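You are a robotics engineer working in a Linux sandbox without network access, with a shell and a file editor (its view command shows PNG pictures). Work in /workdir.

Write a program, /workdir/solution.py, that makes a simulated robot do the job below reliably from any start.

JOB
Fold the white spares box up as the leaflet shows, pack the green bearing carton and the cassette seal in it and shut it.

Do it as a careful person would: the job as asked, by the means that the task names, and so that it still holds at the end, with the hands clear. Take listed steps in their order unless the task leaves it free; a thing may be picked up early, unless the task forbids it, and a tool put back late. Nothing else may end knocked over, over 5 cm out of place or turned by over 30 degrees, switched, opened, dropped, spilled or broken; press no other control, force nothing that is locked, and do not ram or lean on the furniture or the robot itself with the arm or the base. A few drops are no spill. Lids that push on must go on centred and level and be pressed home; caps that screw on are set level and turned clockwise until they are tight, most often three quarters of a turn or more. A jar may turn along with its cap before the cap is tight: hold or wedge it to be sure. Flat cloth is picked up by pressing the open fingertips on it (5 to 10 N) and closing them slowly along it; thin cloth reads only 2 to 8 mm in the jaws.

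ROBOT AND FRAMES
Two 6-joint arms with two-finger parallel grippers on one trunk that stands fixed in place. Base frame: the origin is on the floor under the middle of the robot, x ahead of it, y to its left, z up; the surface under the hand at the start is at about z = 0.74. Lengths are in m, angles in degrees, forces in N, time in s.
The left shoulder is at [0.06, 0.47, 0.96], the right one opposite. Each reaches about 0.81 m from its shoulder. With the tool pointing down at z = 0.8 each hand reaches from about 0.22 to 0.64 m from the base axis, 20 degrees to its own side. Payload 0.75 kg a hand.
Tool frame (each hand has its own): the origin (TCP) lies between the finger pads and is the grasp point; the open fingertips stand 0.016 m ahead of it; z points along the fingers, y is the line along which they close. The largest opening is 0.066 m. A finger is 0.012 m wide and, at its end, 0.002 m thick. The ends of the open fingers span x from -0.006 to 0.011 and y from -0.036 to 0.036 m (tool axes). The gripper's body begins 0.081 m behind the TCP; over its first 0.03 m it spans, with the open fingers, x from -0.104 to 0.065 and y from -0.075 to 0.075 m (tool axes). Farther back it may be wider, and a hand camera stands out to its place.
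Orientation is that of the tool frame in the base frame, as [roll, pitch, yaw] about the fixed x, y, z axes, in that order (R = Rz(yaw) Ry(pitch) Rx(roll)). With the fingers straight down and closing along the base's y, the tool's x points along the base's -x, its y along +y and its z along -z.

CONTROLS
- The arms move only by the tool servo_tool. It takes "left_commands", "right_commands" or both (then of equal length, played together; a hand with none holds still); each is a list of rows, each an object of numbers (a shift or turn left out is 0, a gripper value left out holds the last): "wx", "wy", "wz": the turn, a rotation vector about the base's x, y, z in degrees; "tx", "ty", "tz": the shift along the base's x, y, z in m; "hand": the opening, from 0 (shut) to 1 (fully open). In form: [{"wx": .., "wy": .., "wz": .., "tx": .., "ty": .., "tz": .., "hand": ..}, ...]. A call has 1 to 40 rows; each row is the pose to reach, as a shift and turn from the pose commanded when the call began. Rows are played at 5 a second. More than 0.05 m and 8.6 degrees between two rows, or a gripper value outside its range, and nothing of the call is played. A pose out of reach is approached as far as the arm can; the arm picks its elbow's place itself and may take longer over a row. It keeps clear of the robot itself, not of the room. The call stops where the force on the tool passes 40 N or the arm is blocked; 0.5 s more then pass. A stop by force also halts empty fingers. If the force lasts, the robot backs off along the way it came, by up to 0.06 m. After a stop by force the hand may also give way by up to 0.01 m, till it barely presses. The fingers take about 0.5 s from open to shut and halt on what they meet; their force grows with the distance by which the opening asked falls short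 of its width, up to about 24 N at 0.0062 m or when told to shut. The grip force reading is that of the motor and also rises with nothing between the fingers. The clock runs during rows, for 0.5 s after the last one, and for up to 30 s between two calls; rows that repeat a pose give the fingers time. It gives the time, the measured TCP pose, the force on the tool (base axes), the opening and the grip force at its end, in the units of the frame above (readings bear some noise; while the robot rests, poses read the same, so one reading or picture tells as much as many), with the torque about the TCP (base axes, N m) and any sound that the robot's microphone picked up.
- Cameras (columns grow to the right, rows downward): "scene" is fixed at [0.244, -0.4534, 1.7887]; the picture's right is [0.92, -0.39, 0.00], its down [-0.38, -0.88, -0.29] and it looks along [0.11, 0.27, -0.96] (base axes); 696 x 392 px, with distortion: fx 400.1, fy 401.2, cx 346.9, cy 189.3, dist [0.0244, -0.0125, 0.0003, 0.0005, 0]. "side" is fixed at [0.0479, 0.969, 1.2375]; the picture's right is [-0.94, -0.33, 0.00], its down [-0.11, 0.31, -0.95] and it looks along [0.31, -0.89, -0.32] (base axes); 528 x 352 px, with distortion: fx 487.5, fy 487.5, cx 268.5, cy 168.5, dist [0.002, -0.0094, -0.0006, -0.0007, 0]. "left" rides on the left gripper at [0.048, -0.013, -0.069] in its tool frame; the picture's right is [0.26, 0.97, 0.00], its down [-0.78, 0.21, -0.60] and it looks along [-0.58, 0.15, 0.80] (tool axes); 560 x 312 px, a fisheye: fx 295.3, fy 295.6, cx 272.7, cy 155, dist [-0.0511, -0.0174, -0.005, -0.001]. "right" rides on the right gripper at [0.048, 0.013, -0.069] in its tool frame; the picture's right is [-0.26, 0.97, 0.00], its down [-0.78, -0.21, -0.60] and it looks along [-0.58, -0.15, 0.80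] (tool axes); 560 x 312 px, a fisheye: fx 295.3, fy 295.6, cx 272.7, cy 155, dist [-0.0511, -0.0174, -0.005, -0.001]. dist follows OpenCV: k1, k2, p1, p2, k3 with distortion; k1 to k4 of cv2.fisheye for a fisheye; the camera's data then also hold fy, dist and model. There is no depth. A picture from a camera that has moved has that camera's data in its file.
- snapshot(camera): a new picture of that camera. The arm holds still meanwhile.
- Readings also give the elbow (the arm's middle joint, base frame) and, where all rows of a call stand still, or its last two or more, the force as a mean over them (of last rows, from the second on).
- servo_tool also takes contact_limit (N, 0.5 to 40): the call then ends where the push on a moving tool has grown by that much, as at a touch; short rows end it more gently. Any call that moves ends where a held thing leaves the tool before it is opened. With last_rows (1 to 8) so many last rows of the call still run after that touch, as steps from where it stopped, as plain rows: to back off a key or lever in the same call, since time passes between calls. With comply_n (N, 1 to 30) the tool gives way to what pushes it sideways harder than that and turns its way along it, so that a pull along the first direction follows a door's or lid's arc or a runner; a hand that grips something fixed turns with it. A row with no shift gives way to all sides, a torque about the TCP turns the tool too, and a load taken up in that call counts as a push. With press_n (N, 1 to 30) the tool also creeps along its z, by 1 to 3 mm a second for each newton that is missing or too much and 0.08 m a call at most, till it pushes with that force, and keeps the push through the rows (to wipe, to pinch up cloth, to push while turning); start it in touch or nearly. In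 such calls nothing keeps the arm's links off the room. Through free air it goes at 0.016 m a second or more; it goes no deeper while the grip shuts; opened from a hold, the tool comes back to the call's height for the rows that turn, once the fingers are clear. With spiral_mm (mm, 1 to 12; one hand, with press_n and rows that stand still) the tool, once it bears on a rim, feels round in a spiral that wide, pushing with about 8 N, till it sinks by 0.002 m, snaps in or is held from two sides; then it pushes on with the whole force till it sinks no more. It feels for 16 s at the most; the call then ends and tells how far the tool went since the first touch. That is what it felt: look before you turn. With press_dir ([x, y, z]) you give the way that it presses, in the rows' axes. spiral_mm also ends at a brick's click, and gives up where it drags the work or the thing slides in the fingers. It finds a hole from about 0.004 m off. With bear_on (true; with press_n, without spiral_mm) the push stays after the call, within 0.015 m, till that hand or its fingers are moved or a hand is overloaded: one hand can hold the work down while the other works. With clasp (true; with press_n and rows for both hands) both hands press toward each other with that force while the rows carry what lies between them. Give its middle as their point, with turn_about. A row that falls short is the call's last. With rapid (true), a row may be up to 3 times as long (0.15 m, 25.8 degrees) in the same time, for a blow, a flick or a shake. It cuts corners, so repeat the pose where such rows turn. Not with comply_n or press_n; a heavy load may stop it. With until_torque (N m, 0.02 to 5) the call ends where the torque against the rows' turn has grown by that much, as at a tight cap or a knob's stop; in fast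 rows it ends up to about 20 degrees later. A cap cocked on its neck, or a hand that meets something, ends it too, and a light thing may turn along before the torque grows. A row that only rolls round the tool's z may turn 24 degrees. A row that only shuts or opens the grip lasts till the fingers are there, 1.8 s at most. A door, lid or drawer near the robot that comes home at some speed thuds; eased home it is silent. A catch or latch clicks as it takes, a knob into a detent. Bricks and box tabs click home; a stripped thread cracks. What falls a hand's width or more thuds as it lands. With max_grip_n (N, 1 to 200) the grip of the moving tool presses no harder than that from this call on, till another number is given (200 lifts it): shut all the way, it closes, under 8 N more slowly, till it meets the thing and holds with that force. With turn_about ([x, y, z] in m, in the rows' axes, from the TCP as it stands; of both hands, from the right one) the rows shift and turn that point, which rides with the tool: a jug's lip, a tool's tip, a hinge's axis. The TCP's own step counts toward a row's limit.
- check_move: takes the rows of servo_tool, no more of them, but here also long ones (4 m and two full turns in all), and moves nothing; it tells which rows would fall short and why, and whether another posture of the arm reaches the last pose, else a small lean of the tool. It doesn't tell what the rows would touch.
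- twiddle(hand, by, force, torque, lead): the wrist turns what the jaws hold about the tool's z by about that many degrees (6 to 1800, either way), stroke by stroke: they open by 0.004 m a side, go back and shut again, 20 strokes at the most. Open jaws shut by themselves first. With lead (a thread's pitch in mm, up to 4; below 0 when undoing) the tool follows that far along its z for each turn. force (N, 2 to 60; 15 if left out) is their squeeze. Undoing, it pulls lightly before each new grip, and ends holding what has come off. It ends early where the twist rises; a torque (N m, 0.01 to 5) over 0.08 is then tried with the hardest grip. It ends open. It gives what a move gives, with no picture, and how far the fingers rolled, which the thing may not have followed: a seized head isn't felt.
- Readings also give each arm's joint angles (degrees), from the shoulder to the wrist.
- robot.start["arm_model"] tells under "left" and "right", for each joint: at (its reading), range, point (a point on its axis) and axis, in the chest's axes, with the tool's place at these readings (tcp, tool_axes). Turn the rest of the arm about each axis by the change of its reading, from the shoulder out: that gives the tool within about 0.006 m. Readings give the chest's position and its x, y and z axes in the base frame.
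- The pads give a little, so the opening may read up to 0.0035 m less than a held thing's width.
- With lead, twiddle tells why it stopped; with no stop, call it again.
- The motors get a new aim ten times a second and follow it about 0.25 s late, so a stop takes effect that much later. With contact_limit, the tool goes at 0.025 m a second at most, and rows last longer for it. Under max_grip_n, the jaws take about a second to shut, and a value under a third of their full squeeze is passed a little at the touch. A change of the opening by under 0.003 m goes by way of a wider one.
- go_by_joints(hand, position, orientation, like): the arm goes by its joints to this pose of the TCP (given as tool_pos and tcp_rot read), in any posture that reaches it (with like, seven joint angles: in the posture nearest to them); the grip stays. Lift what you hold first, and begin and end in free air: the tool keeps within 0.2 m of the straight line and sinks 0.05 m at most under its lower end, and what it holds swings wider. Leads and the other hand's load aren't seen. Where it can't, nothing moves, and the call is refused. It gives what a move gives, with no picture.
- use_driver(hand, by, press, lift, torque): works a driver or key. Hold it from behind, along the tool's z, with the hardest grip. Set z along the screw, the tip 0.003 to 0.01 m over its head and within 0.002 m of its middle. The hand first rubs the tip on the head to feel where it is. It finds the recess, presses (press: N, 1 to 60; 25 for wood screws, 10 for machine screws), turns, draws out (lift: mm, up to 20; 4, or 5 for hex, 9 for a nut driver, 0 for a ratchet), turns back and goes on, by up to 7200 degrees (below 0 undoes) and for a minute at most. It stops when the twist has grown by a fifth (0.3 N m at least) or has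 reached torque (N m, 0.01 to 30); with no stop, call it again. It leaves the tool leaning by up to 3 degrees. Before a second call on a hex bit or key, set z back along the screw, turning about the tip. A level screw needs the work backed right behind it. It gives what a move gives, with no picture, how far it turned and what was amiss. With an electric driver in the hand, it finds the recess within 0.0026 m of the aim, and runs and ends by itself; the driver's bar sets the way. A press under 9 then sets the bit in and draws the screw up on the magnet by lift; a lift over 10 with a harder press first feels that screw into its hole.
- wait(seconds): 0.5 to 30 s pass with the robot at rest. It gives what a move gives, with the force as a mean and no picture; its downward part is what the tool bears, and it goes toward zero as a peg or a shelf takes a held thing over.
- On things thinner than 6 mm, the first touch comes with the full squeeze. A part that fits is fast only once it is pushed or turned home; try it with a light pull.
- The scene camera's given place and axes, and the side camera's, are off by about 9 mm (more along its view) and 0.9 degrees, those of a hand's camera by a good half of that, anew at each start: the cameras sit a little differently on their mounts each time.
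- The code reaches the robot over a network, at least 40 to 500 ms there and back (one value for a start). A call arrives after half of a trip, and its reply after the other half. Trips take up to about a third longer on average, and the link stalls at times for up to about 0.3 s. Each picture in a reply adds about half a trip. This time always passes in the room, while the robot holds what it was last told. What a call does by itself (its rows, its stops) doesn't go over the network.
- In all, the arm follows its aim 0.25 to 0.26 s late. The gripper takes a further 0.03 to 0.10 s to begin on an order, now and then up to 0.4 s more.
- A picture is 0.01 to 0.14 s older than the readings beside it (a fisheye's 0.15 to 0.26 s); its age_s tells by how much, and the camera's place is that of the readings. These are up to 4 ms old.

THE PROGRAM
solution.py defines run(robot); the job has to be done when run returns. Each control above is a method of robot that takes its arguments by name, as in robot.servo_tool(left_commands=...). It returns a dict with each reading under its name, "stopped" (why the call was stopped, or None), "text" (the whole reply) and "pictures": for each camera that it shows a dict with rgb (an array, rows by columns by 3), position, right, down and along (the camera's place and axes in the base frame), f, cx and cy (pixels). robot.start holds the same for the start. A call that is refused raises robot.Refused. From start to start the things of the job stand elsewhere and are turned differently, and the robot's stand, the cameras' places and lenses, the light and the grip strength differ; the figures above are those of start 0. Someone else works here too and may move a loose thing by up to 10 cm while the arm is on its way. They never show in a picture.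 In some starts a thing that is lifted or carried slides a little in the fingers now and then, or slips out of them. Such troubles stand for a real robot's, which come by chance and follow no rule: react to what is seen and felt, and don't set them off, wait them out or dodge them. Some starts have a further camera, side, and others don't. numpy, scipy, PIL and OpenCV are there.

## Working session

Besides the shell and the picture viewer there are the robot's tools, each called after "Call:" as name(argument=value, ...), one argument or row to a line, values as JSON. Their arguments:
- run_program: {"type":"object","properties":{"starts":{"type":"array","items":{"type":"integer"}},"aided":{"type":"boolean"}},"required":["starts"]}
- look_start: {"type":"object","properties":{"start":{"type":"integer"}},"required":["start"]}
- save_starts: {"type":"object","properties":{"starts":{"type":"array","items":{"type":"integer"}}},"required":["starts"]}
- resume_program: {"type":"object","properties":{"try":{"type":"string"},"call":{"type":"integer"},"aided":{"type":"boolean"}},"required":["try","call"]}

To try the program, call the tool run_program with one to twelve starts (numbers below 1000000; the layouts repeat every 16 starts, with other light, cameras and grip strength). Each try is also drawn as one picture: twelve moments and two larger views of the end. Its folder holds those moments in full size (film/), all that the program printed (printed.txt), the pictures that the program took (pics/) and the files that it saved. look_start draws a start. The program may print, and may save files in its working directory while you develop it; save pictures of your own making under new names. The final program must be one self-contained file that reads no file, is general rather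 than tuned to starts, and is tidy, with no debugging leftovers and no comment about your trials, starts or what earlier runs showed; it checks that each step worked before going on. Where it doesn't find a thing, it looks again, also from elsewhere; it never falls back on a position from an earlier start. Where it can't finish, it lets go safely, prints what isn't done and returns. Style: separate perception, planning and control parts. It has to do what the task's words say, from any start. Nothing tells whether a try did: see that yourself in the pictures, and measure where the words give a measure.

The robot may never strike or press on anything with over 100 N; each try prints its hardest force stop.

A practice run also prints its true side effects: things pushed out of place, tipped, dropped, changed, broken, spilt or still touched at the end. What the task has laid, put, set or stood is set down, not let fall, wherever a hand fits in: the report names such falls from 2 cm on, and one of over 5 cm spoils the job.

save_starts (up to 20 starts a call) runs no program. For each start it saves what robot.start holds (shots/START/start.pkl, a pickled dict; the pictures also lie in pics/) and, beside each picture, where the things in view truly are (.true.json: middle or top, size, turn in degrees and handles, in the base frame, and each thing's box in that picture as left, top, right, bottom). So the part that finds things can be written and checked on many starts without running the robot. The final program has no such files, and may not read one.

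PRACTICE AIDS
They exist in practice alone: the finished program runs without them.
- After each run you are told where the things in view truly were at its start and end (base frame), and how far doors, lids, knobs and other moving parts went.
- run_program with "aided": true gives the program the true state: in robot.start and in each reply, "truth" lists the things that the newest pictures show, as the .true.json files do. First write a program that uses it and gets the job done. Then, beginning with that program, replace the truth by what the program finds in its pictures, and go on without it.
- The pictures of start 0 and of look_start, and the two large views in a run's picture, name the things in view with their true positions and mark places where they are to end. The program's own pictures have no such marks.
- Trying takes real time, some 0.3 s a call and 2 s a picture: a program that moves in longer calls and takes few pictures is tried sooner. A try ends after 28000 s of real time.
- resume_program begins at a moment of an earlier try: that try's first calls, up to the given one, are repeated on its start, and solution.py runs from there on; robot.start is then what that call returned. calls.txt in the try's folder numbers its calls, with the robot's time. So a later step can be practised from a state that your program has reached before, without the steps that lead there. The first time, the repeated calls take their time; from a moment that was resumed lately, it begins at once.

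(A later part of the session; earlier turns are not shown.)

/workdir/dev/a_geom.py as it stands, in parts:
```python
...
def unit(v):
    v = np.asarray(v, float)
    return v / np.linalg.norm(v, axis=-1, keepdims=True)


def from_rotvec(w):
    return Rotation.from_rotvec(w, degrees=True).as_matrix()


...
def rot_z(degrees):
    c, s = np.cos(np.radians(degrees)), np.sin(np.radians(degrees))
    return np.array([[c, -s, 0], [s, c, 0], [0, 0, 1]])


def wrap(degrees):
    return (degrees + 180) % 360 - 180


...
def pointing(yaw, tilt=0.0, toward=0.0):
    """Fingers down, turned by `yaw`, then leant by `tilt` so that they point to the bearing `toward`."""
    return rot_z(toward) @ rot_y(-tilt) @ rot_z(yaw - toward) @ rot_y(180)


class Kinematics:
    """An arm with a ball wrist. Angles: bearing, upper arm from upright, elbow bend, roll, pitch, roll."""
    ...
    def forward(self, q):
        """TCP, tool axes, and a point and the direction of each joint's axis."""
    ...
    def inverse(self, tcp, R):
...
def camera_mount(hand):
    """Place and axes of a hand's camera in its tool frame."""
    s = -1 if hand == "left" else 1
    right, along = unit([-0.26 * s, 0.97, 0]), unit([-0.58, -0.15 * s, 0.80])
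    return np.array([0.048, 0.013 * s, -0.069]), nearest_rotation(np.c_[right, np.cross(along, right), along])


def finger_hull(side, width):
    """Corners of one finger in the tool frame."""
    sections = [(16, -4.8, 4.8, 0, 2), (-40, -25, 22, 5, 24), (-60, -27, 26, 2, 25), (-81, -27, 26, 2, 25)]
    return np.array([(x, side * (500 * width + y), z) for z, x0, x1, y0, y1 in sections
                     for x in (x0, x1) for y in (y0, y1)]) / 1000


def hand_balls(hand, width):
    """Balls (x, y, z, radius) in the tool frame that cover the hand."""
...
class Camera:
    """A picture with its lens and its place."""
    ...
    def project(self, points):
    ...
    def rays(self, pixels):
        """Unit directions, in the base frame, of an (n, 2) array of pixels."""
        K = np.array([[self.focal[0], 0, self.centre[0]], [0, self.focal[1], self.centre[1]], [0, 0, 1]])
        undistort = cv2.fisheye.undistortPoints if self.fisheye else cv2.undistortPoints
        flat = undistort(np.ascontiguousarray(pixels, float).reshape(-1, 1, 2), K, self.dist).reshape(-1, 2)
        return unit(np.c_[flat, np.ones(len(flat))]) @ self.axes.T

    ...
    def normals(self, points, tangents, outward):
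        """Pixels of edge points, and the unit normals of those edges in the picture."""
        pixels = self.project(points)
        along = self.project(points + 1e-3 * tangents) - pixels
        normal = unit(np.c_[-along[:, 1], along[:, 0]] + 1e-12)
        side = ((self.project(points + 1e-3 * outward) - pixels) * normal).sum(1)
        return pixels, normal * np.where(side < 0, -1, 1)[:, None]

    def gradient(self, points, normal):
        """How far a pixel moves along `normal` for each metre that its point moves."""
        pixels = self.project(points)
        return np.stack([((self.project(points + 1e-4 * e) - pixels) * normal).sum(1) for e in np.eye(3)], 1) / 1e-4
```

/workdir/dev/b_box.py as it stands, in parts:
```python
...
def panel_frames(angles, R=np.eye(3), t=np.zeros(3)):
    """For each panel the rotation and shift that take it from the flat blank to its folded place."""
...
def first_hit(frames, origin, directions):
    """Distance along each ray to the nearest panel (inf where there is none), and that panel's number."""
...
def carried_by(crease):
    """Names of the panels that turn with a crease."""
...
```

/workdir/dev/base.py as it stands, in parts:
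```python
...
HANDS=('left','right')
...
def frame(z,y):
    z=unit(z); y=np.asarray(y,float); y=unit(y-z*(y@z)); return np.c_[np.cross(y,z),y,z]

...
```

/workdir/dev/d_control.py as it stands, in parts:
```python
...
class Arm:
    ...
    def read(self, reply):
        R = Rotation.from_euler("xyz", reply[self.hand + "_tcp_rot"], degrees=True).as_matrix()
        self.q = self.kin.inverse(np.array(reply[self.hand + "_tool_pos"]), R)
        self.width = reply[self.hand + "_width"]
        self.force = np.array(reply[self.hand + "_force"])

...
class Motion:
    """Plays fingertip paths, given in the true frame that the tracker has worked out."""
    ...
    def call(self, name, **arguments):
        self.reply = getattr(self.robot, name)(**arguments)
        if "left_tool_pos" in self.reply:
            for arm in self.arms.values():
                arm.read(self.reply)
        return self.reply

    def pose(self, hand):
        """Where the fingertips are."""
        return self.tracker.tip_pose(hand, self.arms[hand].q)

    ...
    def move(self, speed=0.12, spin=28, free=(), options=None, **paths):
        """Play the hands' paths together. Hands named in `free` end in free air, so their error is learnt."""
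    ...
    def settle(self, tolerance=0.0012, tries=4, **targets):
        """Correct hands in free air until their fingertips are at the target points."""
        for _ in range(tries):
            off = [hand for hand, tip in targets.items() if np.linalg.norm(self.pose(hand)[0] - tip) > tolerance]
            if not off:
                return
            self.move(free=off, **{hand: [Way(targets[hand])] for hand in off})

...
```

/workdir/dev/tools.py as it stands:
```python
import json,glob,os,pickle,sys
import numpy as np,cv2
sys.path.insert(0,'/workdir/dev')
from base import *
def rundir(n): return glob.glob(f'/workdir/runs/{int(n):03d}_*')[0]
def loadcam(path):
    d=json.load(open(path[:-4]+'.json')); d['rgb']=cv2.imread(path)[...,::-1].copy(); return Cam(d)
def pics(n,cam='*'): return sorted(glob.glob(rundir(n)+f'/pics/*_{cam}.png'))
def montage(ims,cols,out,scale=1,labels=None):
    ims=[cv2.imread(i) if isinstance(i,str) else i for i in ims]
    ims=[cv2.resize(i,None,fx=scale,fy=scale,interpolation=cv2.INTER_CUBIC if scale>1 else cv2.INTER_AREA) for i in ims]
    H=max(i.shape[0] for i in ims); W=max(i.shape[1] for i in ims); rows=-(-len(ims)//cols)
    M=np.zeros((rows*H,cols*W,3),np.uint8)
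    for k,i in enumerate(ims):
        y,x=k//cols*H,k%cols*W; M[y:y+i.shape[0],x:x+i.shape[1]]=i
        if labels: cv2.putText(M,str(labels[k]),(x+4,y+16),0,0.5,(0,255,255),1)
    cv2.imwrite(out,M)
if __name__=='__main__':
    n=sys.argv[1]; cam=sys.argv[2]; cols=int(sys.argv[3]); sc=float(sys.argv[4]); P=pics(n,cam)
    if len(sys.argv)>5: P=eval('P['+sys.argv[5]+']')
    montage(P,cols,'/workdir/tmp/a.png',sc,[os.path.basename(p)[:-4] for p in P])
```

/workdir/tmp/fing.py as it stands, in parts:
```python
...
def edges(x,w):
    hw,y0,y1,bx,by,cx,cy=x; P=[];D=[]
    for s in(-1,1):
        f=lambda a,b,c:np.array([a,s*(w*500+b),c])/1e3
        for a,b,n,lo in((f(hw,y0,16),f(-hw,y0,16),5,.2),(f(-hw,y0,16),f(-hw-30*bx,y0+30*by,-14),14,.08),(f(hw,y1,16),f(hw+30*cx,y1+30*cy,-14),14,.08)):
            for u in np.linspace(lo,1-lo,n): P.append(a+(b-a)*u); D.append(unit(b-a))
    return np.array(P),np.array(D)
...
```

```bash
cd /workdir; cat > dev/c_percept.py <<'EOF'
# ======================================================================================
# Perception: one filter holds the box's place and folds, and the errors of arms and cameras
# ======================================================================================

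RAD = np.pi / 180


def profiles(image, pixels, normal, offsets):
    spots = pixels[:, None] + normal[:, None] * offsets[None, :, None]
    return map_coordinates(image, [spots[..., 1], spots[..., 0]], order=1, mode="constant", cval=np.nan)


def peaks(score, offsets):
    """Offset and height of the best inner peak in each row; height 0 where there is none."""
    with np.errstate(invalid="ignore"):
        inner = (score[:, 1:-1] >= score[:, :-2]) & (score[:, 1:-1] >= score[:, 2:])
    k = np.where(inner, score[:, 1:-1], 0).argmax(1)
    row = np.arange(len(score))
    a, b, c = (np.nan_to_num(score[row, k + i]) for i in range(3))
    fine = np.clip((a - c) / (2 * (a - 2 * b + c) - 1e-9), -0.5, 0.5)
    return offsets[k + 1] + fine * (offsets[1] - offsets[0]), np.where(inner[row, k], b, 0)


class Tracker:
    """An iterated Kalman filter on picture edges. Lengths in m, angles in degrees."""

    def __init__(self, arms):
        self.arms = arms
        blocks = [("box", [1, 1, 3e-4, 0.05, 0.05, 90]), ("scene", [0.008] * 2 + [0.012] + [0.7] * 3),
                  ("scene jitter", [3e-4] * 3 + [0.01] * 3)] + [(name, [0.3]) for name in CREASES]
        for hand in HANDS:
            blocks += [(hand + " joints", [0.8, 0.8, 0.8, 2.5, 2.5, 2.5]), (hand + " tool", [0.002] * 3),
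                       (hand + " mount", [0.005] * 3 + [0.4] * 3), (hand + " local", [0.0012] * 3 + [0.2] * 3)]
        ends = np.cumsum([len(sigma) for _, sigma in blocks])
        self.at = {name: np.arange(end - len(sigma), end) for (name, sigma), end in zip(blocks, ends)}
        self.sigma = np.concatenate([sigma for _, sigma in blocks])
        self.x, self.P = np.zeros(ends[-1]), np.diag(self.sigma ** 2)
        self.x[2] = TABLE_Z + CARD / 2
        self.seen_from = {hand: (np.zeros(3), np.eye(3)) for hand in HANDS}

    def __getitem__(self, name):
        return self.x[self.at[name]]

    def angle(self, crease):
        return float(self[crease][0])

    def spread(self, name):
        return np.sqrt(np.diag(self.P)[self.at[name]])

    def forget(self, index, value, sigma):
        self.x[index] = value
        self.P[index, :] = self.P[:, index] = 0
        self.P[index, index] = np.square(sigma)

    def expect(self, crease, angle, sigma):
        self.forget(self.at[crease], angle, sigma)

    def loosen(self, shift, twist):
        """The box may have slid."""
        self.P[[0, 1, 5], [0, 1, 5]] += np.square([shift, shift, twist])

    def box_frame(self):
        x = self["box"]
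        return from_rotvec([x[3], x[4], 0]) @ rot_z(x[5]), x[:3]

    def frames(self, **changed):
        return panel_frames({**{name: self.angle(name) for name in CREASES}, **changed}, *self.box_frame())

    # ---- arms and cameras

    def kinship(self, hand, tcp, R):
        """How much of the error found in the hand's last picture holds at this pose."""
        tcp0, R0 = self.seen_from[hand]
        return np.exp(-np.linalg.norm(tcp - tcp0) / 0.25 - np.linalg.norm(R - R0) / 2.5)

    def tool_pose(self, hand, q):
        tcp, R, _, _ = self.arms[hand].kin.forward(q + self[hand + " joints"])
        local = self[hand + " local"] * self.kinship(hand, *self.arms[hand].kin.forward(q)[:2])
        return tcp + R @ self[hand + " tool"] + local[:3], from_rotvec(local[3:]) @ R

    def tip_pose(self, hand, q):
        tcp, R = self.tool_pose(hand, q)
        return tcp + R[:, 2] * TIP_AHEAD, R

    def joints_for(self, hand, tip, R):
        kin, local = self.arms[hand].kin, np.zeros(6)
        for _ in range(2):
            plain = from_rotvec(-local[3:]) @ R
            tcp = tip - R[:, 2] * TIP_AHEAD - local[:3] - plain @ self[hand + " tool"]
            q = kin.inverse(tcp, plain) - self[hand + " joints"]
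            local = self[hand + " local"] * self.kinship(hand, *kin.forward(q)[:2])
        return q

    def take_in(self, name, picture):
        """Make a camera of a new picture, and renew the part of its error that is not lasting."""
        camera = Camera(picture)
        camera.name, camera.given = name, (camera.place, camera.axes)
        camera.light = gaussian_filter(np.log(camera.rgb.mean(2) + 6), 0.7)
        if name == "scene":
            index, keep = self.at["scene jitter"], 0.0
        else:
            place, axes = camera_mount(name)
            R = camera.axes @ axes.T
            tcp = camera.place - R @ place
            camera.q, camera.width = self.arms[name].kin.inverse(tcp, R), self.arms[name].width
            index, keep = self.at[name + " local"], 0.97 * self.kinship(name, tcp, R)
            self.seen_from[name] = (tcp, R)
        self.x[index] *= keep
        self.P[index, :] *= keep
        self.P[:, index] *= keep
        self.P[index, index] += (1 - keep ** 2) * self.sigma[index] ** 2
        self.place(camera)
        return camera

    def place(self, camera):
        """Put a camera where the filter has it; return how its shift and turn follow from the state."""
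        A = np.zeros((6, len(self.x)))
        if camera.name == "scene":
            error = self["scene"] + self["scene jitter"]
            camera.place, camera.axes = camera.given[0] + error[:3], from_rotvec(error[3:]) @ camera.given[1]
            A[:, self.at["scene"]] = A[:, self.at["scene jitter"]] = np.diag([1, 1, 1, RAD, RAD, RAD])
            return A
        hand = camera.name
        (tcp, R), (place, axes), mount = self.tool_pose(hand, camera.q), camera_mount(hand), self[hand + " mount"]
        camera.place, camera.axes = tcp + R @ (place + mount[:3]), R @ from_rotvec(mount[3:]) @ axes
        _, _, points, directions = self.arms[hand].kin.forward(camera.q + self[hand + " joints"])
        A[:, self.at[hand + " joints"]] = RAD * np.c_[np.cross(directions, camera.place - points), directions].T
        A[:3, self.at[hand + " tool"]] = A[:3, self.at[hand + " mount"][:3]] = R
        A[3:, self.at[hand + " mount"][3:]] = RAD * R
        A[:3, self.at[hand + " local"][:3]] = np.eye(3)
        A[:, self.at[hand + " local"][3:]] = RAD * np.c_[np.cross(np.eye(3), camera.place - tcp), np.eye(3)].T
        return A

    def hidden(self, camera):
        """Mask of what the robot covers in a picture, and of a fisheye's dark rim."""
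        mask = np.zeros(camera.rgb.shape[:2], np.uint8)
        for hand, arm in self.arms.items():
            if hand == camera.name:
                tcp, R = self.tool_pose(hand, camera.q)
                for side in (-1, 1):
                    hull = finger_hull(side, camera.width)
                    for k in (0, 4, 8):
                        cloud = hull[k:k + 8, None] + (hull[k:k + 8] - hull[k:k + 8, None]) * 0.5
                        pixels = camera.project(tcp + cloud.reshape(-1, 3) @ R.T)
                        cv2.fillConvexPoly(mask, cv2.convexHull(np.clip(pixels, -2e3, 2e3).astype(np.int32)), 1)
                continue
            tcp, R = self.tool_pose(hand, arm.q)
            joints = arm.kin.forward(arm.q + self[hand + " joints"])[2]
            balls = hand_balls(hand, arm.width)
            balls = [(tcp + R @ b[:3], b[3] + 0.002) for b in balls] + [
                (a + (b - a) * u, 0.04 + 0.03 * near_elbow) for a, b in (joints[1:3], joints[[3, 2]])
                for u, near_elbow in zip(np.linspace(0, 1, 13), np.linspace(0, 1, 13) ** 2)]
            for centre, radius in balls:
                sight = centre - camera.place
                if unit(sight) @ camera.axes[:, 2] > 0.3 and np.linalg.norm(sight) > 1.2 * radius:
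                    u = unit(np.cross(sight, camera.axes[:, 1]))
                    a = np.linspace(0, 2 * np.pi, 12)[:, None]
                    ring = centre + radius * (np.cos(a) * u + np.sin(a) * np.cross(unit(sight), u))
                    cv2.fillConvexPoly(mask, cv2.convexHull(camera.project(ring).astype(np.int32)), 1)
        if camera.fisheye:
            v, u = np.indices(mask.shape)
            mask[np.hypot(u - camera.centre[0], v - camera.centre[1]) > 0.9 * camera.focal[0]] = 1
        return cv2.dilate(mask, np.ones((5, 5) if camera.fisheye else (3, 3), np.uint8)) > 0

    # ---- fitting

    def fit(self, measure, reaches):
        """Update the state by `measure(reach)`, which gives pixel errors, their slopes and their weights."""
        x0, information = self.x.copy(), np.linalg.inv(self.P)
        for reach in reaches:
            error, H, weight = measure(reach)
            scale, step = max(0.6, reach / 4), np.zeros(len(x0))
            for _ in range(4):
                w = weight / (1 + ((error - H @ step) / scale) ** 2) ** 1.5 / (2 * scale) ** 2
                total = information + H.T @ (H * w[:, None])
                step = np.linalg.solve(total, H.T @ (w * error) - information @ (self.x - x0))
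            self.x += step
        self.P = np.linalg.inv(total)
        return np.abs(error - H @ step) < 1.2

    def fit_fingers(self, camera):
        """Find where the hand's camera sits by the outline of the open fingers; return the share that fits."""
        hand, rows = camera.name, []
        for s in (-1, 1):
            for a, b, n in (((4.8, -0.3, 16), (-4.8, -0.3, 16), 6), ((-4.8, -0.3, 16), (-15.6, 2.7, -14), 14),
                            ((4.8, 1.9, 16), (10.9, 14.9, -14), 14)):
                a, b, inside = (np.array([x, s * (500 * camera.width + y), z]) / 1000 for x, y, z in (a, b, (0, 5, 0)))
                rows += [(a + (b - a) * u, unit(b - a), unit(a + (b - a) * u - inside))
                         for u in (np.arange(n) + 1.2) / (n + 1.4)]
        edge = [np.array(column) for column in zip(*rows)]

        def outline():
            self.place(camera)
            tcp, R = self.tool_pose(hand, camera.q)
            points = tcp + edge[0] @ R.T
            return (R, points, *camera.normals(points, edge[1] @ R.T, edge[2] @ R.T))

        def measure(reach):
            R, points, pixels, normal = outline()
            offsets = np.arange(-reach - 1.5, reach + 1.6, 0.5)
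            light = np.exp(profiles(camera.light, pixels, normal, offsets))
            error, height = peaks((light[:, 4:] - light[:, :-4]) / light[:, :-4] ** 0.5, offsets[2:-2])
            slope, H = -camera.gradient(points, normal), np.zeros((len(points), len(self.x)))
            H[:, self.at[hand + " mount"]] = np.c_[slope @ R, RAD * np.cross(points - camera.place, slope) @ R]
            return error, H, 1.0 * (height > 1.5)

        _, _, pixels, normal = outline()
        shifts = np.mgrid[-40:41:2, -40:41:2].reshape(2, -1).T
        dark = np.minimum(camera.light, np.percentile(camera.light, 8) + 0.9)
        spots = [(pixels + k * normal + shifts[:, None]).round().astype(int) for k in (5, -5)]
        outer, inner = (dark[s[..., 1].clip(0, len(dark) - 1), s[..., 0]] for s in spots)
        shift = shifts[(outer - inner).sum(1).argmax()]
        x0, information = self.x.copy(), np.linalg.inv(self.P)
        index = self.at[hand + " mount"][:3]
        slide = -(camera.axes[:, :2] @ (shift / camera.focal) * 0.095) @ self.tool_pose(hand, camera.q)[1]
        self.x[index] += slide
        self.P[index, index] += 0.004 ** 2
        share = self.fit(measure, (12, 8, 5, 3, 2)).mean()
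        if share < 0.6:
            self.x, self.P = x0, np.linalg.inv(information)
        return share

    def features(self, camera, frames, chosen):
        """The chosen feature points as a picture shows them, and the kind of mark each should make."""
        index = np.nonzero(chosen)[0]
        number = np.array([list(frames).index(name) for name in F_PANEL[index]])
        Rs, ts = (np.array([frame[i] for frame in frames.values()])[number] for i in (0, 1))
        points, tangents, outward = (np.einsum("nij,nj->ni", Rs, a[index]) for a in (F_POINT, F_TANGENT, F_NORMAL))
        points, face = points + ts, Rs[:, :, 2]
        parent = np.array([frames[PANELS[name].parent or name][0][:, 2] for name in F_PANEL[index]])
        flat = (F_KIND[index] != "cut") & ((face * parent).sum(1) > 0.985)
        bent = (F_KIND[index] == "crease") & ~flat
        sight = unit(points - camera.place)
        near_face = face * -np.sign((face * sight).sum(1))[:, None]
        outward[bent] = unit(-face[bent] - parent[bent] + 0.2 * outward[bent])
        points += np.where(bent[:, None], outward, near_face) * CARD / 2
        pixels, normal = camera.normals(points, tangents, outward)
        height, width = camera.light.shape
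        seen = (pixels > 3).all(1) & (pixels < [width - 4, height - 4]).all(1) & (sight @ camera.axes[:, 2] > 0.4)
        reach, hit = first_hit(frames, camera.place, sight)
        seen &= (reach > np.linalg.norm(points - camera.place, axis=1) - 0.006) | (hit == number)
        seen &= np.abs((face * sight).sum(1)) > 0.15
        margin = np.clip(0.003 * camera.focal[0] / np.linalg.norm(points - camera.place, axis=1), 2.5, 8)[:, None]
        safe = np.where(seen[:, None], pixels, camera.centre)
        behind = first_hit(frames, camera.place, camera.rays(safe + margin * normal))[0]
        gap = behind - np.linalg.norm(points - camera.place, axis=1)
        mark = np.where(flat, "line", np.where(np.isinf(behind), "outline", "shade"))
        slit = (mark == "shade") & ~bent & (gap < 0.008)
        seen &= ~slit & ~(bent & (mark == "shade"))
        return index[seen], points[seen], pixels[seen], normal[seen], mark[seen]

    @staticmethod
    def strength(light, mark):
        """How well each spot of a profile (half-pixel steps) shows its mark; 6 samples are lost at each end."""
        fall = light[:, 4:-8] - light[:, 8:-4] + 0 * (light[:, :-12] + light[:, 12:])
        groove = np.minimum(light[:, :-12], light[:, 12:]) - light[:, 6:-6]
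        return np.where((mark == "line")[:, None], 4 * groove,
                        np.where((mark == "outline")[:, None], fall, 1.5 * np.abs(fall)))

    def fit_box(self, camera, reach, without=()):
        """Fit the box to a picture; return how many points agree and their share of those that should."""
        light = np.where(self.hidden(camera), np.nan, camera.light)
        chosen = ~np.isin(F_PANEL, [name for crease in without for name in carried_by(crease)])

        def measure(reach):
            A, frames = self.place(camera), self.frames()
            index, points, pixels, normal, mark = self.features(camera, frames, chosen)
            offsets = np.arange(-reach - 3.5, reach + 3.6, 0.5)
            score = self.strength(profiles(light, pixels, normal, offsets), mark)
            error, height = peaks(score * np.exp(-0.5 * (offsets[6:-6] / reach) ** 2), offsets[6:-6])
            slope = camera.gradient(points, normal)
            H = -np.c_[slope, np.cross(points - camera.place, slope)] @ A
            H[:, :6] += np.c_[slope, RAD * np.cross(points - self["box"][:3], slope)]
            for name in CREASES:
                R, t = frames[name]
                lever = np.cross(points - R @ PANELS[name].pivot - t, slope) @ (R @ PANELS[name].axis)
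                H[:, self.at[name][0]] = RAD * lever * F_MOVED_BY[name][index]
            weight = np.clip(height / 0.12 - 0.4, 0, 1) * np.where(mark == "outline", 1, 0.5 if reach < 9 else 0)
            clear = ~np.isnan(score[:, len(offsets) // 2 - 6])
            camera.marks = index[clear], pixels[clear], mark[clear], weight[clear]
            return error[clear], H[clear], weight[clear]

        reaches = [r for r in (45, 35, 26, 20, 15, 11, 8, 6, 4.5) if r <= reach] + [3, 3]
        agree = self.fit(measure, reaches) & (camera.marks[3] > 0)
        camera.agree = agree
        self.place(camera)
        outline = camera.marks[2] == "outline"
        return int(agree.sum()), agree[outline].sum() / max(1, outline.sum())

    def find_blank(self, camera):
        """Search the table in the scene picture for the flat blank, and start the box's state there."""
        cell, z = 0.004, TABLE_Z + CARD
        xs, ys = np.arange(0.0, 0.95, cell), np.arange(-0.95, 0.65, cell)
        grid = np.stack([*np.meshgrid(xs, ys, indexing="ij"), np.full((len(xs), len(ys)), z)], -1)
        pixels = camera.project(grid)
        top = map_coordinates(np.where(self.hidden(camera), np.nan, camera.light), [pixels[..., 1], pixels[..., 0]],
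                              order=1, cval=np.nan)
        white = np.nanpercentile(top, 96)
        top = np.nan_to_num(np.clip((top - white + 0.45) / 0.2, -1, 1)).astype(np.float32)
        best = (-np.inf,)
        for yaw in np.arange(-180, 180, 3):
            shape = np.zeros((221, 221), np.uint8)
            for panel in PANELS.values():
                corners = (panel.outline @ rot_z(yaw).T)[:, 1::-1] / cell + 110
                cv2.fillConvexPoly(shape, corners.round().astype(np.int32), 1)
            ring = cv2.dilate(shape, np.ones((11, 11), np.uint8)) - shape
            score = cv2.filter2D(top, -1, (0.5 * shape - ring).astype(np.float32), borderType=cv2.BORDER_CONSTANT)
            i, j = np.unravel_index(score.argmax(), score.shape)
            best = max(best, (score[i, j] / (0.5 * shape.sum() + ring.sum()), xs[i], ys[j], yaw))
        self.forget([0, 1, 5], best[1:], [0.1, 0.1, 20])
        return best[0]


EOF
cat > dev/build.py <<'EOF'
import sys,glob
parts=sorted(glob.glob('/workdir/dev/[a-f]_*.py'))
src=''.join(open(p).read() for p in parts)
open('/workdir/dev/core.py','w').write(src)
if len(sys.argv)>1 and sys.argv[1]=='final': open('/workdir/solution.py','w').write(src.rstrip()+'\n')
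elif len(sys.argv)>1: open('/workdir/solution.py','w').write(src+open('/workdir/dev/dbg.py').read()+open(sys.argv[1]).read())
EOF
cat > dev/dbg.py <<'EOF'
# ---- development aids
import pickle, time
np.set_printoptions(precision=4,suppress=True,linewidth=170)
TRUE={'front wall':'front','wall top':'rim','inner wall':'inner','back wall':'back','lid':'lid','lid flap':'flap','left side':'far','right side':'near','left front ear':'far front ear','right front ear':'near front ear','left back ear':'far back ear','right back ear':'near back ear','left lid wing':'far wing','right lid wing':'near wing'}
def things(o):
    t=o.get('truth',[]); return t['things'] if isinstance(t,dict) else t
def true_angles(o): return {TRUE[t['name'][17:]]:t['now'] for t in things(o) if t['name'][17:] in TRUE}
def true_box(o):
    for t in things(o):
        if t['name']=='white spares box': return np.array([*t['centre'],wrap(t['yaw']-180),t['tilt']])
def short(n): return ''.join(w[0] for w in n.split()) if ' ' in n else n
def overlay(tr,cam,scale=1):
    im=cv2.resize(cam.rgb[...,::-1].copy(),None,fx=scale,fy=scale,interpolation=cv2.INTER_CUBIC)
    idx,px,mark,w=cam.marks
    for u,a,m in zip(px,cam.agree,mark): cv2.circle(im,tuple(((u+.5)*scale-.5).round().astype(int)),1,{'outline':(0,255,0),'line':(255,255,0),'shade':(255,0,0)}[m] if a else (0,0,255),-1 if scale>1 else 0)
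    return im
class Logged:
    def __init__(s,robot,n=0): s.r=robot; s.start=robot.start; s.Refused=robot.Refused; s.n=n; s.log=[]
    def __getattr__(s,name):
        def f(**k):
            o=getattr(s.r,name)(**k); s.n+=1
            if o.get('stopped') or any(w in o['text'] for w in('sound','reach','heard')): print('   !',s.n,o.get('stopped'),[l for l in o['text'].split('\n') if not l.startswith(('left_','right_','chest','time')) and 'joints allow' not in l])
            return o
        return f
EOF
cat > tmp/t1.py <<'EOF'
import sys,time; sys.path.insert(0,'/workdir/dev')
from tools import montage
exec(open('/workdir/dev/core.py').read()+open('/workdir/dev/dbg.py').read())
import json
out=[]
for i in range(16):
    st=pickle.load(open(f'shots/{i}/start.pkl','rb')); t0=time.time()
    arms={h:Arm(h,st) for h in HANDS}; tr=Tracker(arms)
    c=tr.take_in('scene',st['pictures']['scene']); s=tr.find_blank(c); r=tr.fit_box(c,8); s0=tr['box'][[0,1,5]].copy(); res=[]
    for h in HANDS:
        ch=tr.take_in(h,st['pictures'][h]); res.append(round(tr.fit_fingers(ch),2))
    ch=tr.take_in('right',st['pictures']['right']); res.append(tr.fit_box(ch,45))
    T=true_box({'truth':json.load(open(f'shots/{i}/pics/000_scene.true.json'))})
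    print(i,round(s,2),r,res,((s0-T[[0,1,3]])*[1e3,1e3,1]).round(1),((tr['box'][[0,1,5]]-T[[0,1,3]])*[1e3,1e3,1]).round(1),(tr['left mount'][:3]*1e3).round(),(tr['right mount'][:3]*1e3).round(),round(time.time()-t0,1))
    if i<4:
        for k in(c,ch):
            im=overlay(tr,k); im[tr.hidden(k),2]+=60; out.append(im)
montage(out,4,'tmp/a.png',0.65)
EOF
python dev/build.py; python tmp/t1.py 2>&1 | sed 's/np.float64//g'
```

```text
0 0.43 (159, (0.2696245733788396)) [(0.94), (0.62), (81, (0.25287356321839083))] [315.3 131.5   7.8] [319.1 129.8   7.7] [-1. -6.  0.] [ 5. -2. -2.] 0.8
1 0.45 (415, (0.9955555555555555)) [(1.0), (1.0), (363, (1.0))] [-0.1 -6.  -0.4] [ 7.1 -3.1 -0.5] [-1. -0. -7.] [-4.  1.  0.] 0.7
2 0.53 (162, (0.27076923076923076)) [(1.0), (1.0), (133, (0.4019607843137255))] [412.4 -86.7 -26.3] [410.1 -89.1 -26. ] [-8.  7. -0.] [ 1.  5. -5.] 0.7
3 0.47 (141, (0.21406727828746178)) [(0.99), (0.91), (151, (0.3677685950413223))] [ 423.2  -46.7 -150.1] [ 423.   -51.  -149.7] [-6.  0.  2.] [-8. -1. -1.] 0.7
4 0.42 (441, (1.0)) [(0.53), (1.0), (349, (0.9863945578231292))] [ 15.3 -24.2  -0.8] [  7.2 -12.1  -1.1] [0. 0. 0.] [-4. -4. -2.] 0.8
5 0.65 (618, (0.9965870307167235)) [(0.93), (1.0), (506, (0.9802955665024631))] [14.1 -8.9  0.3] [ 7.7 -4.2  0.1] [-1.  2. -3.] [ 3.  1. -6.] 0.8
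6 0.5 (441, (0.9866071428571429)) [(0.97), (1.0), (476, (0.9851485148514851))] [-12.6  -2.5   1.8] [-2.2 11.9  1.5] [-4. -3.  7.] [-5. -3.  9.] 0.8
7 0.69 (592, (0.996415770609319)) [(0.93), (1.0), (381, (0.9824561403508771))] [ 9.  -2.7 -0.7] [ 7.1 -6.6 -0.7] [-3.  2.  3.] [ 3.  5. -7.] 0.8
8 0.49 (451, (0.9299610894941635)) [(0.99), (1.0), (366, (0.9826589595375722))] [ -5.7 -11.4   0.1] [10.5 -5.1  0.3] [-5.  2.  1.] [-2.  1. -2.] 0.8
9 0.75 (656, (0.9839743589743589)) [(1.0), (1.0), (487, (0.9956521739130435))] [-10.6   3.4  -0.2] [ 3.4  1.4 -0.2] [-1. -2. -9.] [-7. -3. -2.] 0.9
10 0.46 (395, (0.9949748743718593)) [(0.72), (0.99), (498, (0.9954954954954955))] [-5.4 -4.3 -1.3] [ 2.3 -2.1 -1.3] [-6. -0.  8.] [-3. -2.  2.] 0.8
11 0.45 (446, (1.0)) [(1.0), (1.0), (365, (0.9808917197452229))] [11.1  5.   0.1] [ 1.6 -1.1 -0.1] [-3.  4. -1.] [-2.  0.  7.] 0.8
12 0.5 (373, (0.8917525773195877)) [(0.96), (1.0), (346, (0.9875))] [-8.7 -4.2 -0.9] [ 9.1 -4.9 -0.4] [-3. -1.  3.] [-6.  5. -6.] 0.7
13 0.47 (474, (0.9841269841269841)) [(1.0), (1.0), (426, (1.0))] [-10.1  -1.9  -1.4] [ 2.  -4.  -1.1] [-8.  0. -4.] [-0. -3. -2.] 0.7
14 0.5 (448, (0.9956709956709957)) [(1.0), (1.0), (375, (0.9770114942528736))] [-6.  -3.3  0.1] [ 0.1 -5.1  0. ] [-1.  1.  6.] [-2. -6.  2.] 0.7
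15 0.66 (579, (0.9777777777777777)) [(0.97), (1.0), (458, (0.9903381642512077))] [-7.7  8.3 -0.3] [5.6 0.4 0.1] [ 4.  2. -9.] [ 2. -2. -5.] 0.7
```

View /workdir/tmp/a.png

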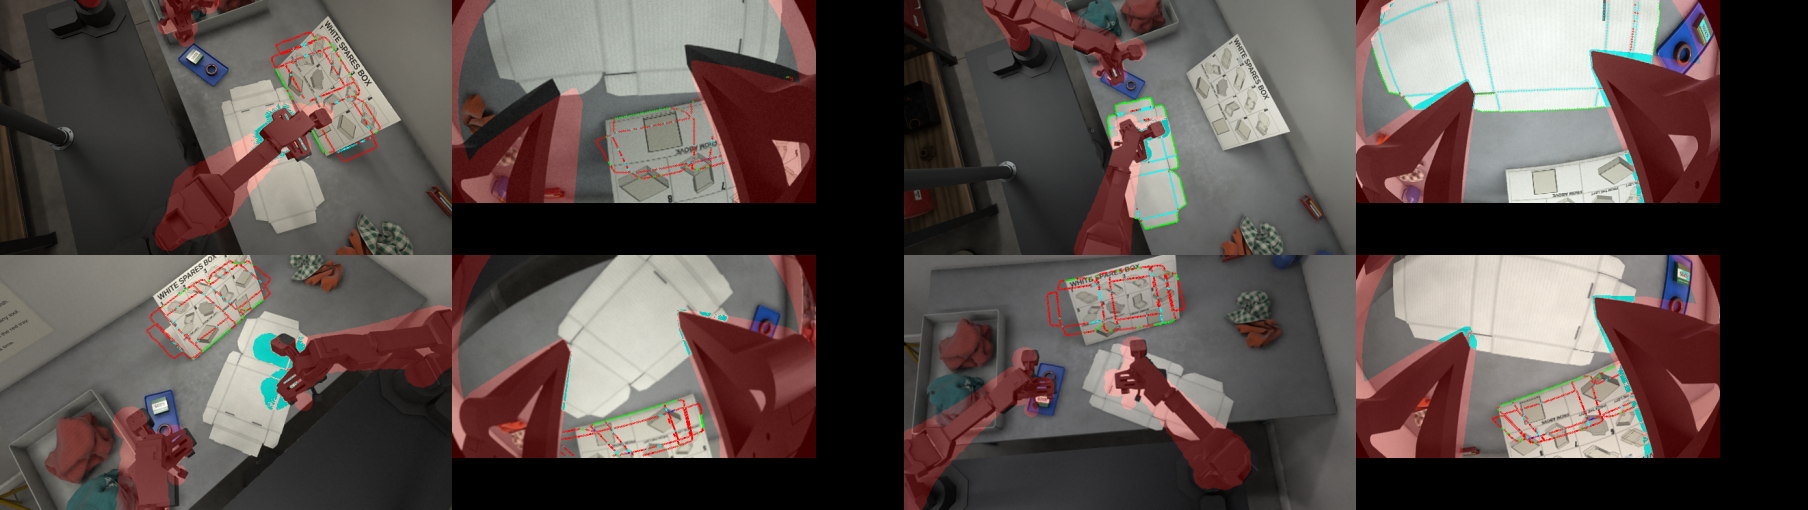

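```bash
cd /workdir; cat > dev/e_plan.py <<'EOF'
# ======================================================================================
# Planning: postures for the hands, in the box's frame
# ======================================================================================

class Cell:
    """The robot and what it knows, with the box's frame as the frame of work (mm, z up from the table)."""

    def __init__(self, robot):
        self.arms = {hand: Arm(hand, robot.start) for hand in HANDS}
        self.tracker = Tracker(self.arms)
        self.motion = Motion(robot, self.arms, self.tracker)

    def at(self, x, y, z):
        box = self.tracker["box"]
        return np.array([box[0], box[1], TABLE_Z]) + rot_z(box[5]) @ np.array([x, y, z]) / 1000

    def local(self, point):
        return (point - self.at(0, 0, 0)) @ rot_z(self.tracker["box"][5]) * 1000

    def lean(self, yaw, tilt=0.0, toward=0.0):
        return rot_z(self.tracker["box"][5]) @ pointing(yaw, tilt, toward)

    def margin(self, hand, tip, R):
        return Kinematics.margin(self.tracker.joints_for(hand, tip, R))

    def picture(self, name):
        return self.tracker.take_in(name, self.motion.call("snapshot", camera=name)["pictures"][name])

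    def look(self, name, reach=None, without=()):
        camera = self.picture(name)
        return self.tracker.fit_box(camera, reach or (6 if name == "scene" else 15), without)

    def park_way(self, hand):
        s = 1 if hand == "left" else -1
        return Way(np.array([0.27, s * 0.42 - 0.13 * (s < 0), 0.99]), pointing(-20 * s), FULL_OPEN)

    def view(self, hand, target, yaw, distance):
        """A posture from which the hand's camera sees `target`, as steeply as the arm allows."""
        place, axes = camera_mount(hand)
        sight = unit(axes @ [0, -0.2, 1])
        for tilt in range(-24, 45, 3):
            R = pointing(yaw, tilt, yaw)
            tip = target - R @ (sight * distance + place - EZ * TIP_AHEAD)
            if self.margin(hand, tip, R) > 8:
                return Way(tip, R, FULL_OPEN)
        return None

    def calibrate(self):
        tracker, motion = self.tracker, self.motion
        motion.go(**{hand: [self.park_way(hand)] for hand in HANDS})
        camera = self.picture("scene")
        tracker.find_blank(camera)
        tracker.fit_box(camera, 8)
        for hand, views in (("right", [((0, -120), 20, 0.30), ((0, 0), 85, 0.24), ((60, -140), -25, 0.20)]),
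                            ("left", [((0, 60), -55, 0.30), ((-30, 80), -110, 0.22), ((50, 120), -10, 0.20)])):
            for number, (spot, yaw, distance) in enumerate(views):
                way = self.view(hand, self.at(*spot, 0), yaw, distance)
                if way is None:
                    continue
                motion.go(**{hand: [way]})
                camera = self.picture(hand)
                tracker.fit_fingers(camera)
                tracker.fit_box(camera, 45 if number == 0 else 26)
            motion.go(**{hand: [self.park_way(hand)]})


EOF
cat >> dev/dbg.py <<'EOF'
import glob,os
_fit=Tracker.fit_box
VERB=[1]
def _fit2(s,cam,reach,without=()):
    r=_fit(s,cam,reach,without)
    if VERB[0]:
        n=CUR[0].motion.robot.n if CUR else 0
        if VERB[0]>1 or r[1]<0.6: print(f'   {n} fit {cam.name} {r[0]} {r[1]:.2f}')
        cv2.imwrite(f'ov_{n:03d}_{cam.name}.jpg',overlay(s,cam,2))
    return r
Tracker.fit_box=_fit2
CUR=[]
def save(c,tag):
    rb=c.motion.robot; rep=c.motion.reply; c.motion.robot=c.motion.reply=None
    pickle.dump((c,rb.n),open(f'ck_{tag}.pkl','wb')); c.motion.robot,c.motion.reply=rb,rep; print(f'== {tag} at call {rb.n}')
class _U(pickle.Unpickler):
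    def find_class(s,m,n): return globals()[n] if n in globals() and not m.startswith(('numpy','scipy','builtins')) else super().find_class(m,n)
def _dumps_ok():
    import sys,types
    m=Tracker.__module__
    if m not in sys.modules or not hasattr(sys.modules[m],'Tracker'):
        mod=types.ModuleType('solx'); mod.__dict__.update(globals()); sys.modules['solx']=mod
        for v in list(globals().values()):
            if isinstance(v,type) and v.__module__==m: v.__module__='solx'
def begin(robot,cls,ck=None):
    _dumps_ok(); CUR.clear()
    if ck:
        run_,tag=ck; c,n=_U(open(glob.glob(f'/workdir/runs/{run_}*/ck_{tag}.pkl')[0],'rb')).load(); c.__class__=cls
        c.motion.robot=Logged(robot,n); c.motion.reply=robot.start
    else: c=cls(Logged(robot))
    CUR.append(c); return c
def where(c,tag='',hands=HANDS):
    s=f'{c.motion.robot.n:3d} {tag}'
    for h in hands:
        p=c.local(c.motion.pose(h)[0]); a=c.local(c.motion.aim(h)[0]); s+=f' | {h[0]} {p.round(1)} e{(p-a).round(1)} F{c.arms[h].force.round()} w{c.arms[h].width*1e3:.0f}'
    print(s)
def tell(c,tag='',cam='scene'):
    o=c.motion.call('snapshot',camera=cam); A=true_angles(o); b=true_box(o)
    print(f'{c.motion.robot.n:3d} {tag} TRUE',{short(k):v for k,v in A.items() if abs(v)>0.9},b); return A,b
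EOF
cat > tmp/x.py <<'EOF'
def run(robot):
    c=begin(robot,Cell); VERB[0]=2; c.calibrate(); save(c,'cal'); m=c.motion; tr=c.tracker
    print(tr['box'],true_box(robot.start))
    for h in HANDS: print(h,tr[h+' joints'],tr[h+' tool']*1e3,tr[h+' mount'][:3]*1e3)
    Rl=c.lean(-50,28,-60); Rr=c.lean(90,0,0)@np.eye(3); Rr=c.lean(90,35,0)
    m.go(left=[Way(c.at(10,30,120),Rl,0.0),Way(c.at(10,30,20))],right=[Way(c.at(-165,-20,120),Rr,0.0),Way(c.at(-160,-20,20))]); where(c,'go')
    m.settle(left=c.at(10,30,20),right=c.at(-160,-20,20)); where(c,'settled')
    for z in(12,8,4,0,-4,-8):
        m.move(speed=.04,left=[Way(c.at(10,30,z))]); where(c,f'z{z}',['left'])
    for z in(12,8,4,2,0,-2,-4):
        m.move(speed=.04,right=[Way(c.at(-160,-20,z))]); where(c,f'z{z}',['right'])
    save(c,'down')
    for x,z in((-150,-1),(-146,-1),(-142,0),(-140,5),(-137,10),(-130,16),(-115,25),(-96,38),(-80,35),(-65,22),(-58,10),(-65,40),(-100,80)):
        m.move(speed=.04,right=[Way(c.at(x,-20,z))]); where(c,f'{x},{z}'); tell(c)
    m.call('wait',seconds=10); tell(c); tell(c,cam='side')
EOF
python dev/build.py tmp/x.py
```

```text
(no output)
```

Call:
run_program(
  starts=[1],
  aided=true,
)

```text
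start 1: the program ran to its end; ended at 76 s after 63 calls; force stops 0; side effects: spares box is still touched; picture: runs/007_start1/film.png
truly, at the start (base frame, m): white spares box middle [0.394, -0.088, 0.741], turned 171.0 degrees; green bearing carton middle [0.385, 0.269, 0.754], turned -137.0 degrees; white spares box inside top [0.394, -0.09, 0.743], turned 171.0 degrees; cassette seal middle [0.446, 0.195, 0.752], turned 40.0 degrees; white spares box right side middle [0.274, -0.069, 0.741], turned to 0.0 degrees (shut 90.0, open 0.0); blue order tray middle [0.415, 0.232, 0.746], turned -140.0 degrees; white spares box back wall middle [0.374, -0.213, 0.741], turned to -0.0 degrees (shut 90.0, open 0.0); white spares box inner wall middle [0.422, 0.093, 0.741], turned to 0.0 degrees (shut 90.0, open 0.0); white spares box right back ear middle [0.255, -0.194, 0.741], turned to 0.0 degrees (shut 90.0, open 0.0); white spares box wall top middle [0.418, 0.065, 0.741], turned to -0.0 degrees (shut 90.0, open 0.0); white spares box front wall middle [0.414, 0.037, 0.741], turned to -0.0 degrees (shut 90.0, open 0.0); white spares box right front ear middle [0.294, 0.057, 0.741], turned to -0.0 degrees (shut 90.0, open 0.0); white spares box left side middle [0.514, -0.107, 0.741], turned to 0.0 degrees (shut 90.0, open 0.0); white spares box left back ear middle [0.495, -0.232, 0.741], turned to 0.0 degrees (shut 90.0, open 0.0); white spares box left front ear middle [0.534, 0.019, 0.741], turned to -0.0 degrees (shut 90.0, open 0.0); white spares box lid middle [0.356, -0.333, 0.741], turned to 0.0 degrees (shut 90.0, open 0.0)
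truly, at the end (base frame, m): white spares box middle [0.398, -0.094, 0.741], turned 171.0 degrees; green bearing carton middle [0.385, 0.269, 0.754], turned -137.0 degrees; white spares box inside top [0.398, -0.096, 0.743], turned 171.0 degrees; cassette seal middle [0.446, 0.195, 0.752], turned 40.0 degrees; white spares box right side middle [0.278, -0.075, 0.742], turned to 0.0 degrees (shut 90.0, open 0.0); white spares box front wall middle [0.419, 0.031, 0.741], turned to 0.0 degrees (shut 90.0, open 0.0); white spares box wall top middle [0.424, 0.059, 0.742], turned to -0.0 degrees (shut 90.0, open 0.0); white spares box left side middle [0.519, -0.114, 0.741], turned to 0.0 degrees (shut 90.0, open 0.0); white spares box right back ear middle [0.258, -0.199, 0.742], turned to 0.0 degrees (shut 90.0, open 0.0); white spares box left front ear middle [0.539, 0.012, 0.742], turned to 0.0 degrees (shut 90.0, open 0.0); white spares box inner wall middle [0.428, 0.086, 0.742], turned to -0.0 degrees (shut 90.0, open 0.0); white spares box right front ear middle [0.299, 0.051, 0.742], turned to 0.0 degrees (shut 90.0, open 0.0); white spares box back wall middle [0.378, -0.22, 0.741], turned to 0.0 degrees (shut 90.0, open 0.0); white spares box left back ear middle [0.498, -0.239, 0.742], turned to 0.0 degrees (shut 90.0, open 0.0); white spares box right lid wing middle [0.247, -0.325, 0.742], turned to 0.0 degrees (shut 90.0, open 0.0); white spares box lid middle [0.358, -0.339, 0.741], turned to -0.0 degrees (shut 90.0, open 0.0)
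truly, parts that move: white spares box right side turns from 90 (shut) to 0 (open) degrees: 0 at the start, 0 to 0 on the way, 0 at the end; white spares box back wall turns from 90 (shut) to 0 (open) degrees: -0 at the start, -0 to -0 on the way, 0 at the end; white spares box inner wall turns from 90 (shut) to 0 (open) degrees: 0 at the start, 0 to 0 on the way, -0 at the end; white spares box right back ear turns from 90 (shut) to 0 (open) degrees: 0 at the start, 0 to 0 on the way, 0 at the end; white spares box wall top turns from 90 (shut) to 0 (open) degrees: -0 at the start, -0 to -0 on the way, -0 at the end; white spares box front wall turns from 90 (shut) to 0 (open) degrees: -0 at the start, -0 to -0 on the way, 0 at the end; white spares box right front ear turns from 90 (shut) to 0 (open) degrees: -0 at the start, -0 to -0 on the way, 0 at the end; white spares box left side turns from 90 (shut) to 0 (open) degrees: 0 at the start, 0 to 0 on the way, 0 at the end
 0.014 m and 1.0 degrees)"]
 45 -130,16 | l [16.2 26.   8. ] e[ 6.2 -4.  16. ] F[-4.  5.  8.] w0 | r [-160.8  -21.7   65.1] e[0. 0. 0.] F[-1. -2.  9.] w0
 46  TRUE {} [ 0.398 -0.094  0.741 -9.     0.   ]
   ! 47 None ["right hand out of reach, approached as far as the arm can: row 1 (row 1: the arm would meet the robot's body; short by 0.014 m and 1.0 degrees)"]
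 47 -115,25 | l [16.3 26.   8. ] e[ 6.3 -4.  16. ] F[-5.  6.  8.] w0 | r [-160.8  -21.7   65.1] e[0. 0. 0.] F[-1. -2.  7.] w0
 48  TRUE {} [ 0.398 -0.094  0.741 -9.     0.   ]
   ! 49 None ["right hand out of reach, approached as far as the arm can: row 1 (row 1: the arm would meet the robot's body; short by 0.013 m and 1.0 degrees)"]
 49 -96,38 | l [16.3 25.9  8. ] e[ 6.3 -4.1 16. ] F[-3.  6.  8.] w0 | r [-160.8  -21.7   65.1] e[0. 0. 0.] F[-2. -3.  8.] w0
 50  TRUE {} [ 0.398 -0.094  0.741 -9.     0.   ]
   ! 51 None ["right hand out of reach, approached as far as the arm can: row 1 (row 1: the arm would meet the robot's body; short by 0.012 m and 1.0 degrees)"]
 51 -80,35 | l [16.3 25.9  8. ] e[ 6.3 -4.1 16. ] F[-4.  6.  8.] w0 | r [-160.8  -21.7   65.1] e[0. 0. 0.] F[-1. -2.  9.] w0
 52  TRUE {} [ 0.398 -0.094  0.741 -9.     0.   ]
   ! 53 None ["right hand out of reach, approached as far as the arm can: row 1 (row 1: the arm would meet the robot's body; short by 0.012 m and 1.0 degrees)"]
 53 -65,22 | l [16.4 25.9  8. ] e[ 6.4 -4.1 16. ] F[-4.  5.  9.] w0 | r [-160.8  -21.7   65.1] e[0. 0. 0.] F[-1. -2.  8.] w0
 54  TRUE {} [ 0.398 -0.094  0.741 -9.     0.   ]
   ! 55 None ["right hand out of reach, approached as far as the arm can: row 1 (row 1: the arm would meet the robot's body; short by 0.013 m and 1.0 degrees)"]
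 55 -58,10 | l [16.4 25.8  8. ] e[ 6.4 -4.2 16. ] F[-3.  5.  8.] w0 | r [-160.8  -21.7   65.1] e[0. 0. 0.] F[-1. -1.  8.] w0
 56  TRUE {} [ 0.398 -0.094  0.741 -9.     0.   ]
   ! 57 None ["right hand out of reach, approached as far as the arm can: row 1 (row 1: the arm would meet the robot's body; short by 0.012 m and 1.0 degrees)"]
 57 -65,40 | l [16.4 25.8  8. ] e[ 6.4 -4.2 16. ] F[-4.  5.  8.] w0 | r [-160.8  -21.4   65.2] e[0. 0. 0.] F[-1. -2.  8.] w0
 58  TRUE {} [ 0.398 -0.094  0.741 -9.     0.   ]
 59 -100,80 | l [16.6 25.7  8.1] e[ 6.6 -4.3 16.1] F[-3.  5.  7.] w0 | r [-99.  -23.2  73.5] e[ 1.  -3.2 -6.5] F[ 0.  2. -4.] w0
 60  TRUE {} [ 0.398 -0.094  0.741 -9.     0.   ]
 62  TRUE {} [ 0.398 -0.094  0.741 -9.     0.   ]
 63  TRUE {} [ 0.398 -0.094  0.741 -9.     0.   ]
```

```bash
cd /workdir; head -32 runs/007_start1/printed.txt | cut -c1-220; python -c "
import sys; sys.path.insert(0,'dev')
from tools import *
montage(pics(7,'side')[-1:]+pics(7,'scene')[-1:],2,'tmp/a.png',1.3)"
```

```text
   2 fit scene 696 0.97
   4 fit right 379 0.98
   6 fit right 246 1.00
   8 fit right 194 0.98
   11 fit left 355 1.00
   13 fit left 272 0.99
   15 fit left 114 0.87
== cal at call 16
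[ 0.3966 -0.0884  0.7414  0.0139  0.0093 -9.0522] [ 0.394 -0.088  0.741 -9.     0.   ]
left [ 0.4135 -0.2544 -0.2219 -2.0844 -0.6751  0.5216] [2.7892 0.0025 0.7558] [-0.7645 -0.3459 -6.9213]
right [-0.0698 -0.0143 -0.1358 -1.1265 -0.2034 -1.511 ] [2.2739 1.1577 1.4682] [-3.4064  0.8521  0.279 ]
   ! 17 None ["right hand out of reach, approached as far as the arm can: row 20 (row 20: the arm would meet the robot's body; short by 0.022 m and 0.0 degrees)"]
 17 go | l [11.2 33.  69.3] e[0. 0. 0.] F[ 1. -2.  3.] w0 | r [-160.8  -22.2   65.4] e[0. 0. 0.] F[-1. -3.  7.] w0
   ! 18 None ["right hand out of reach, approached as far as the arm can: row 1 (row 1: the arm would meet the robot's body; short by 0.027 m and 0.0 degrees)"]
   ! 19 None ["right hand out of reach, approached as far as the arm can: row 1 (row 1: the arm would meet the robot's body; short by 0.026 m and 0.0 degrees)"]
   ! 20 None ["right hand out of reach, approached as far as the arm can: row 1 (row 1: the arm would meet the robot's body; short by 0.028 m and 0.0 degrees)"]
   ! 21 None ["right hand out of reach, approached as far as the arm can: row 1 (row 1: the arm would meet the robot's body; short by 0.027 m and 0.0 degrees)"]
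 21 settled | l [13.4 26.9 28.7] e[0. 0. 0.] F[  9. -12.  -5.] w0 | r [-160.8  -22.1   65.2] e[0. 0. 0.] F[-1. -3.  7.] w0
 22 z12 | l [11.3 31.5 17.5] e[1.3 1.5 5.5] F[ 1. -2.  2.] w0
 23 z8 | l [ 9.5 33.3 10.3] e[-0.5  3.3  2.3] F[-6.  8.  3.] w0
 24 z4 | l [10.7 31.5  8.9] e[0.7 1.5 4.9] F[-4.  5.  3.] w0
 25 z0 | l [12.  30.2  8.3] e[2.  0.2 8.3] F[-8. 10.  4.] w0
 26 z-4 | l [14.2 28.4  8.1] e[ 4.2 -1.6 12.1] F[-6. 10.  8.] w0
 27 z-8 | l [15.7 27.   8.2] e[ 5.7 -3.  16.2] F[-4.  7.  8.] w0
   ! 28 None ["right hand out of reach, approached as far as the arm can: row 1 (row 1: the arm would meet the robot's body; short by 0.013 m and 1.0 degrees)"]
 28 z12 | r [-160.8  -21.9   65.1] e[0. 0. 0.] F[-1. -3.  8.] w0
   ! 29 None ["right hand out of reach, approached as far as the arm can: row 1 (row 1: the arm would meet the robot's body; short by 0.013 m and 1.0 degrees)"]
 29 z8 | r [-160.7  -21.9   65.1] e[0. 0. 0.] F[-2. -2.  8.] w0
   ! 30 None ["right hand out of reach, approached as far as the arm can: row 1 (row 1: the arm would meet the robot's body; short by 0.014 m and 1.0 degrees)"]
 30 z4 | r [-160.7  -21.9   65.1] e[0. 0. 0.] F[-1. -3.  8.] w0
   ! 31 None ["right hand out of reach, approached as far as the arm can: row 1 (row 1: the arm would meet the robot's body; short by 0.014 m and 1.0 degrees)"]
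 31 z2 | r [-160.7  -21.9   65.1] e[0. 0. 0.] F[-2. -1.  8.] w0
```

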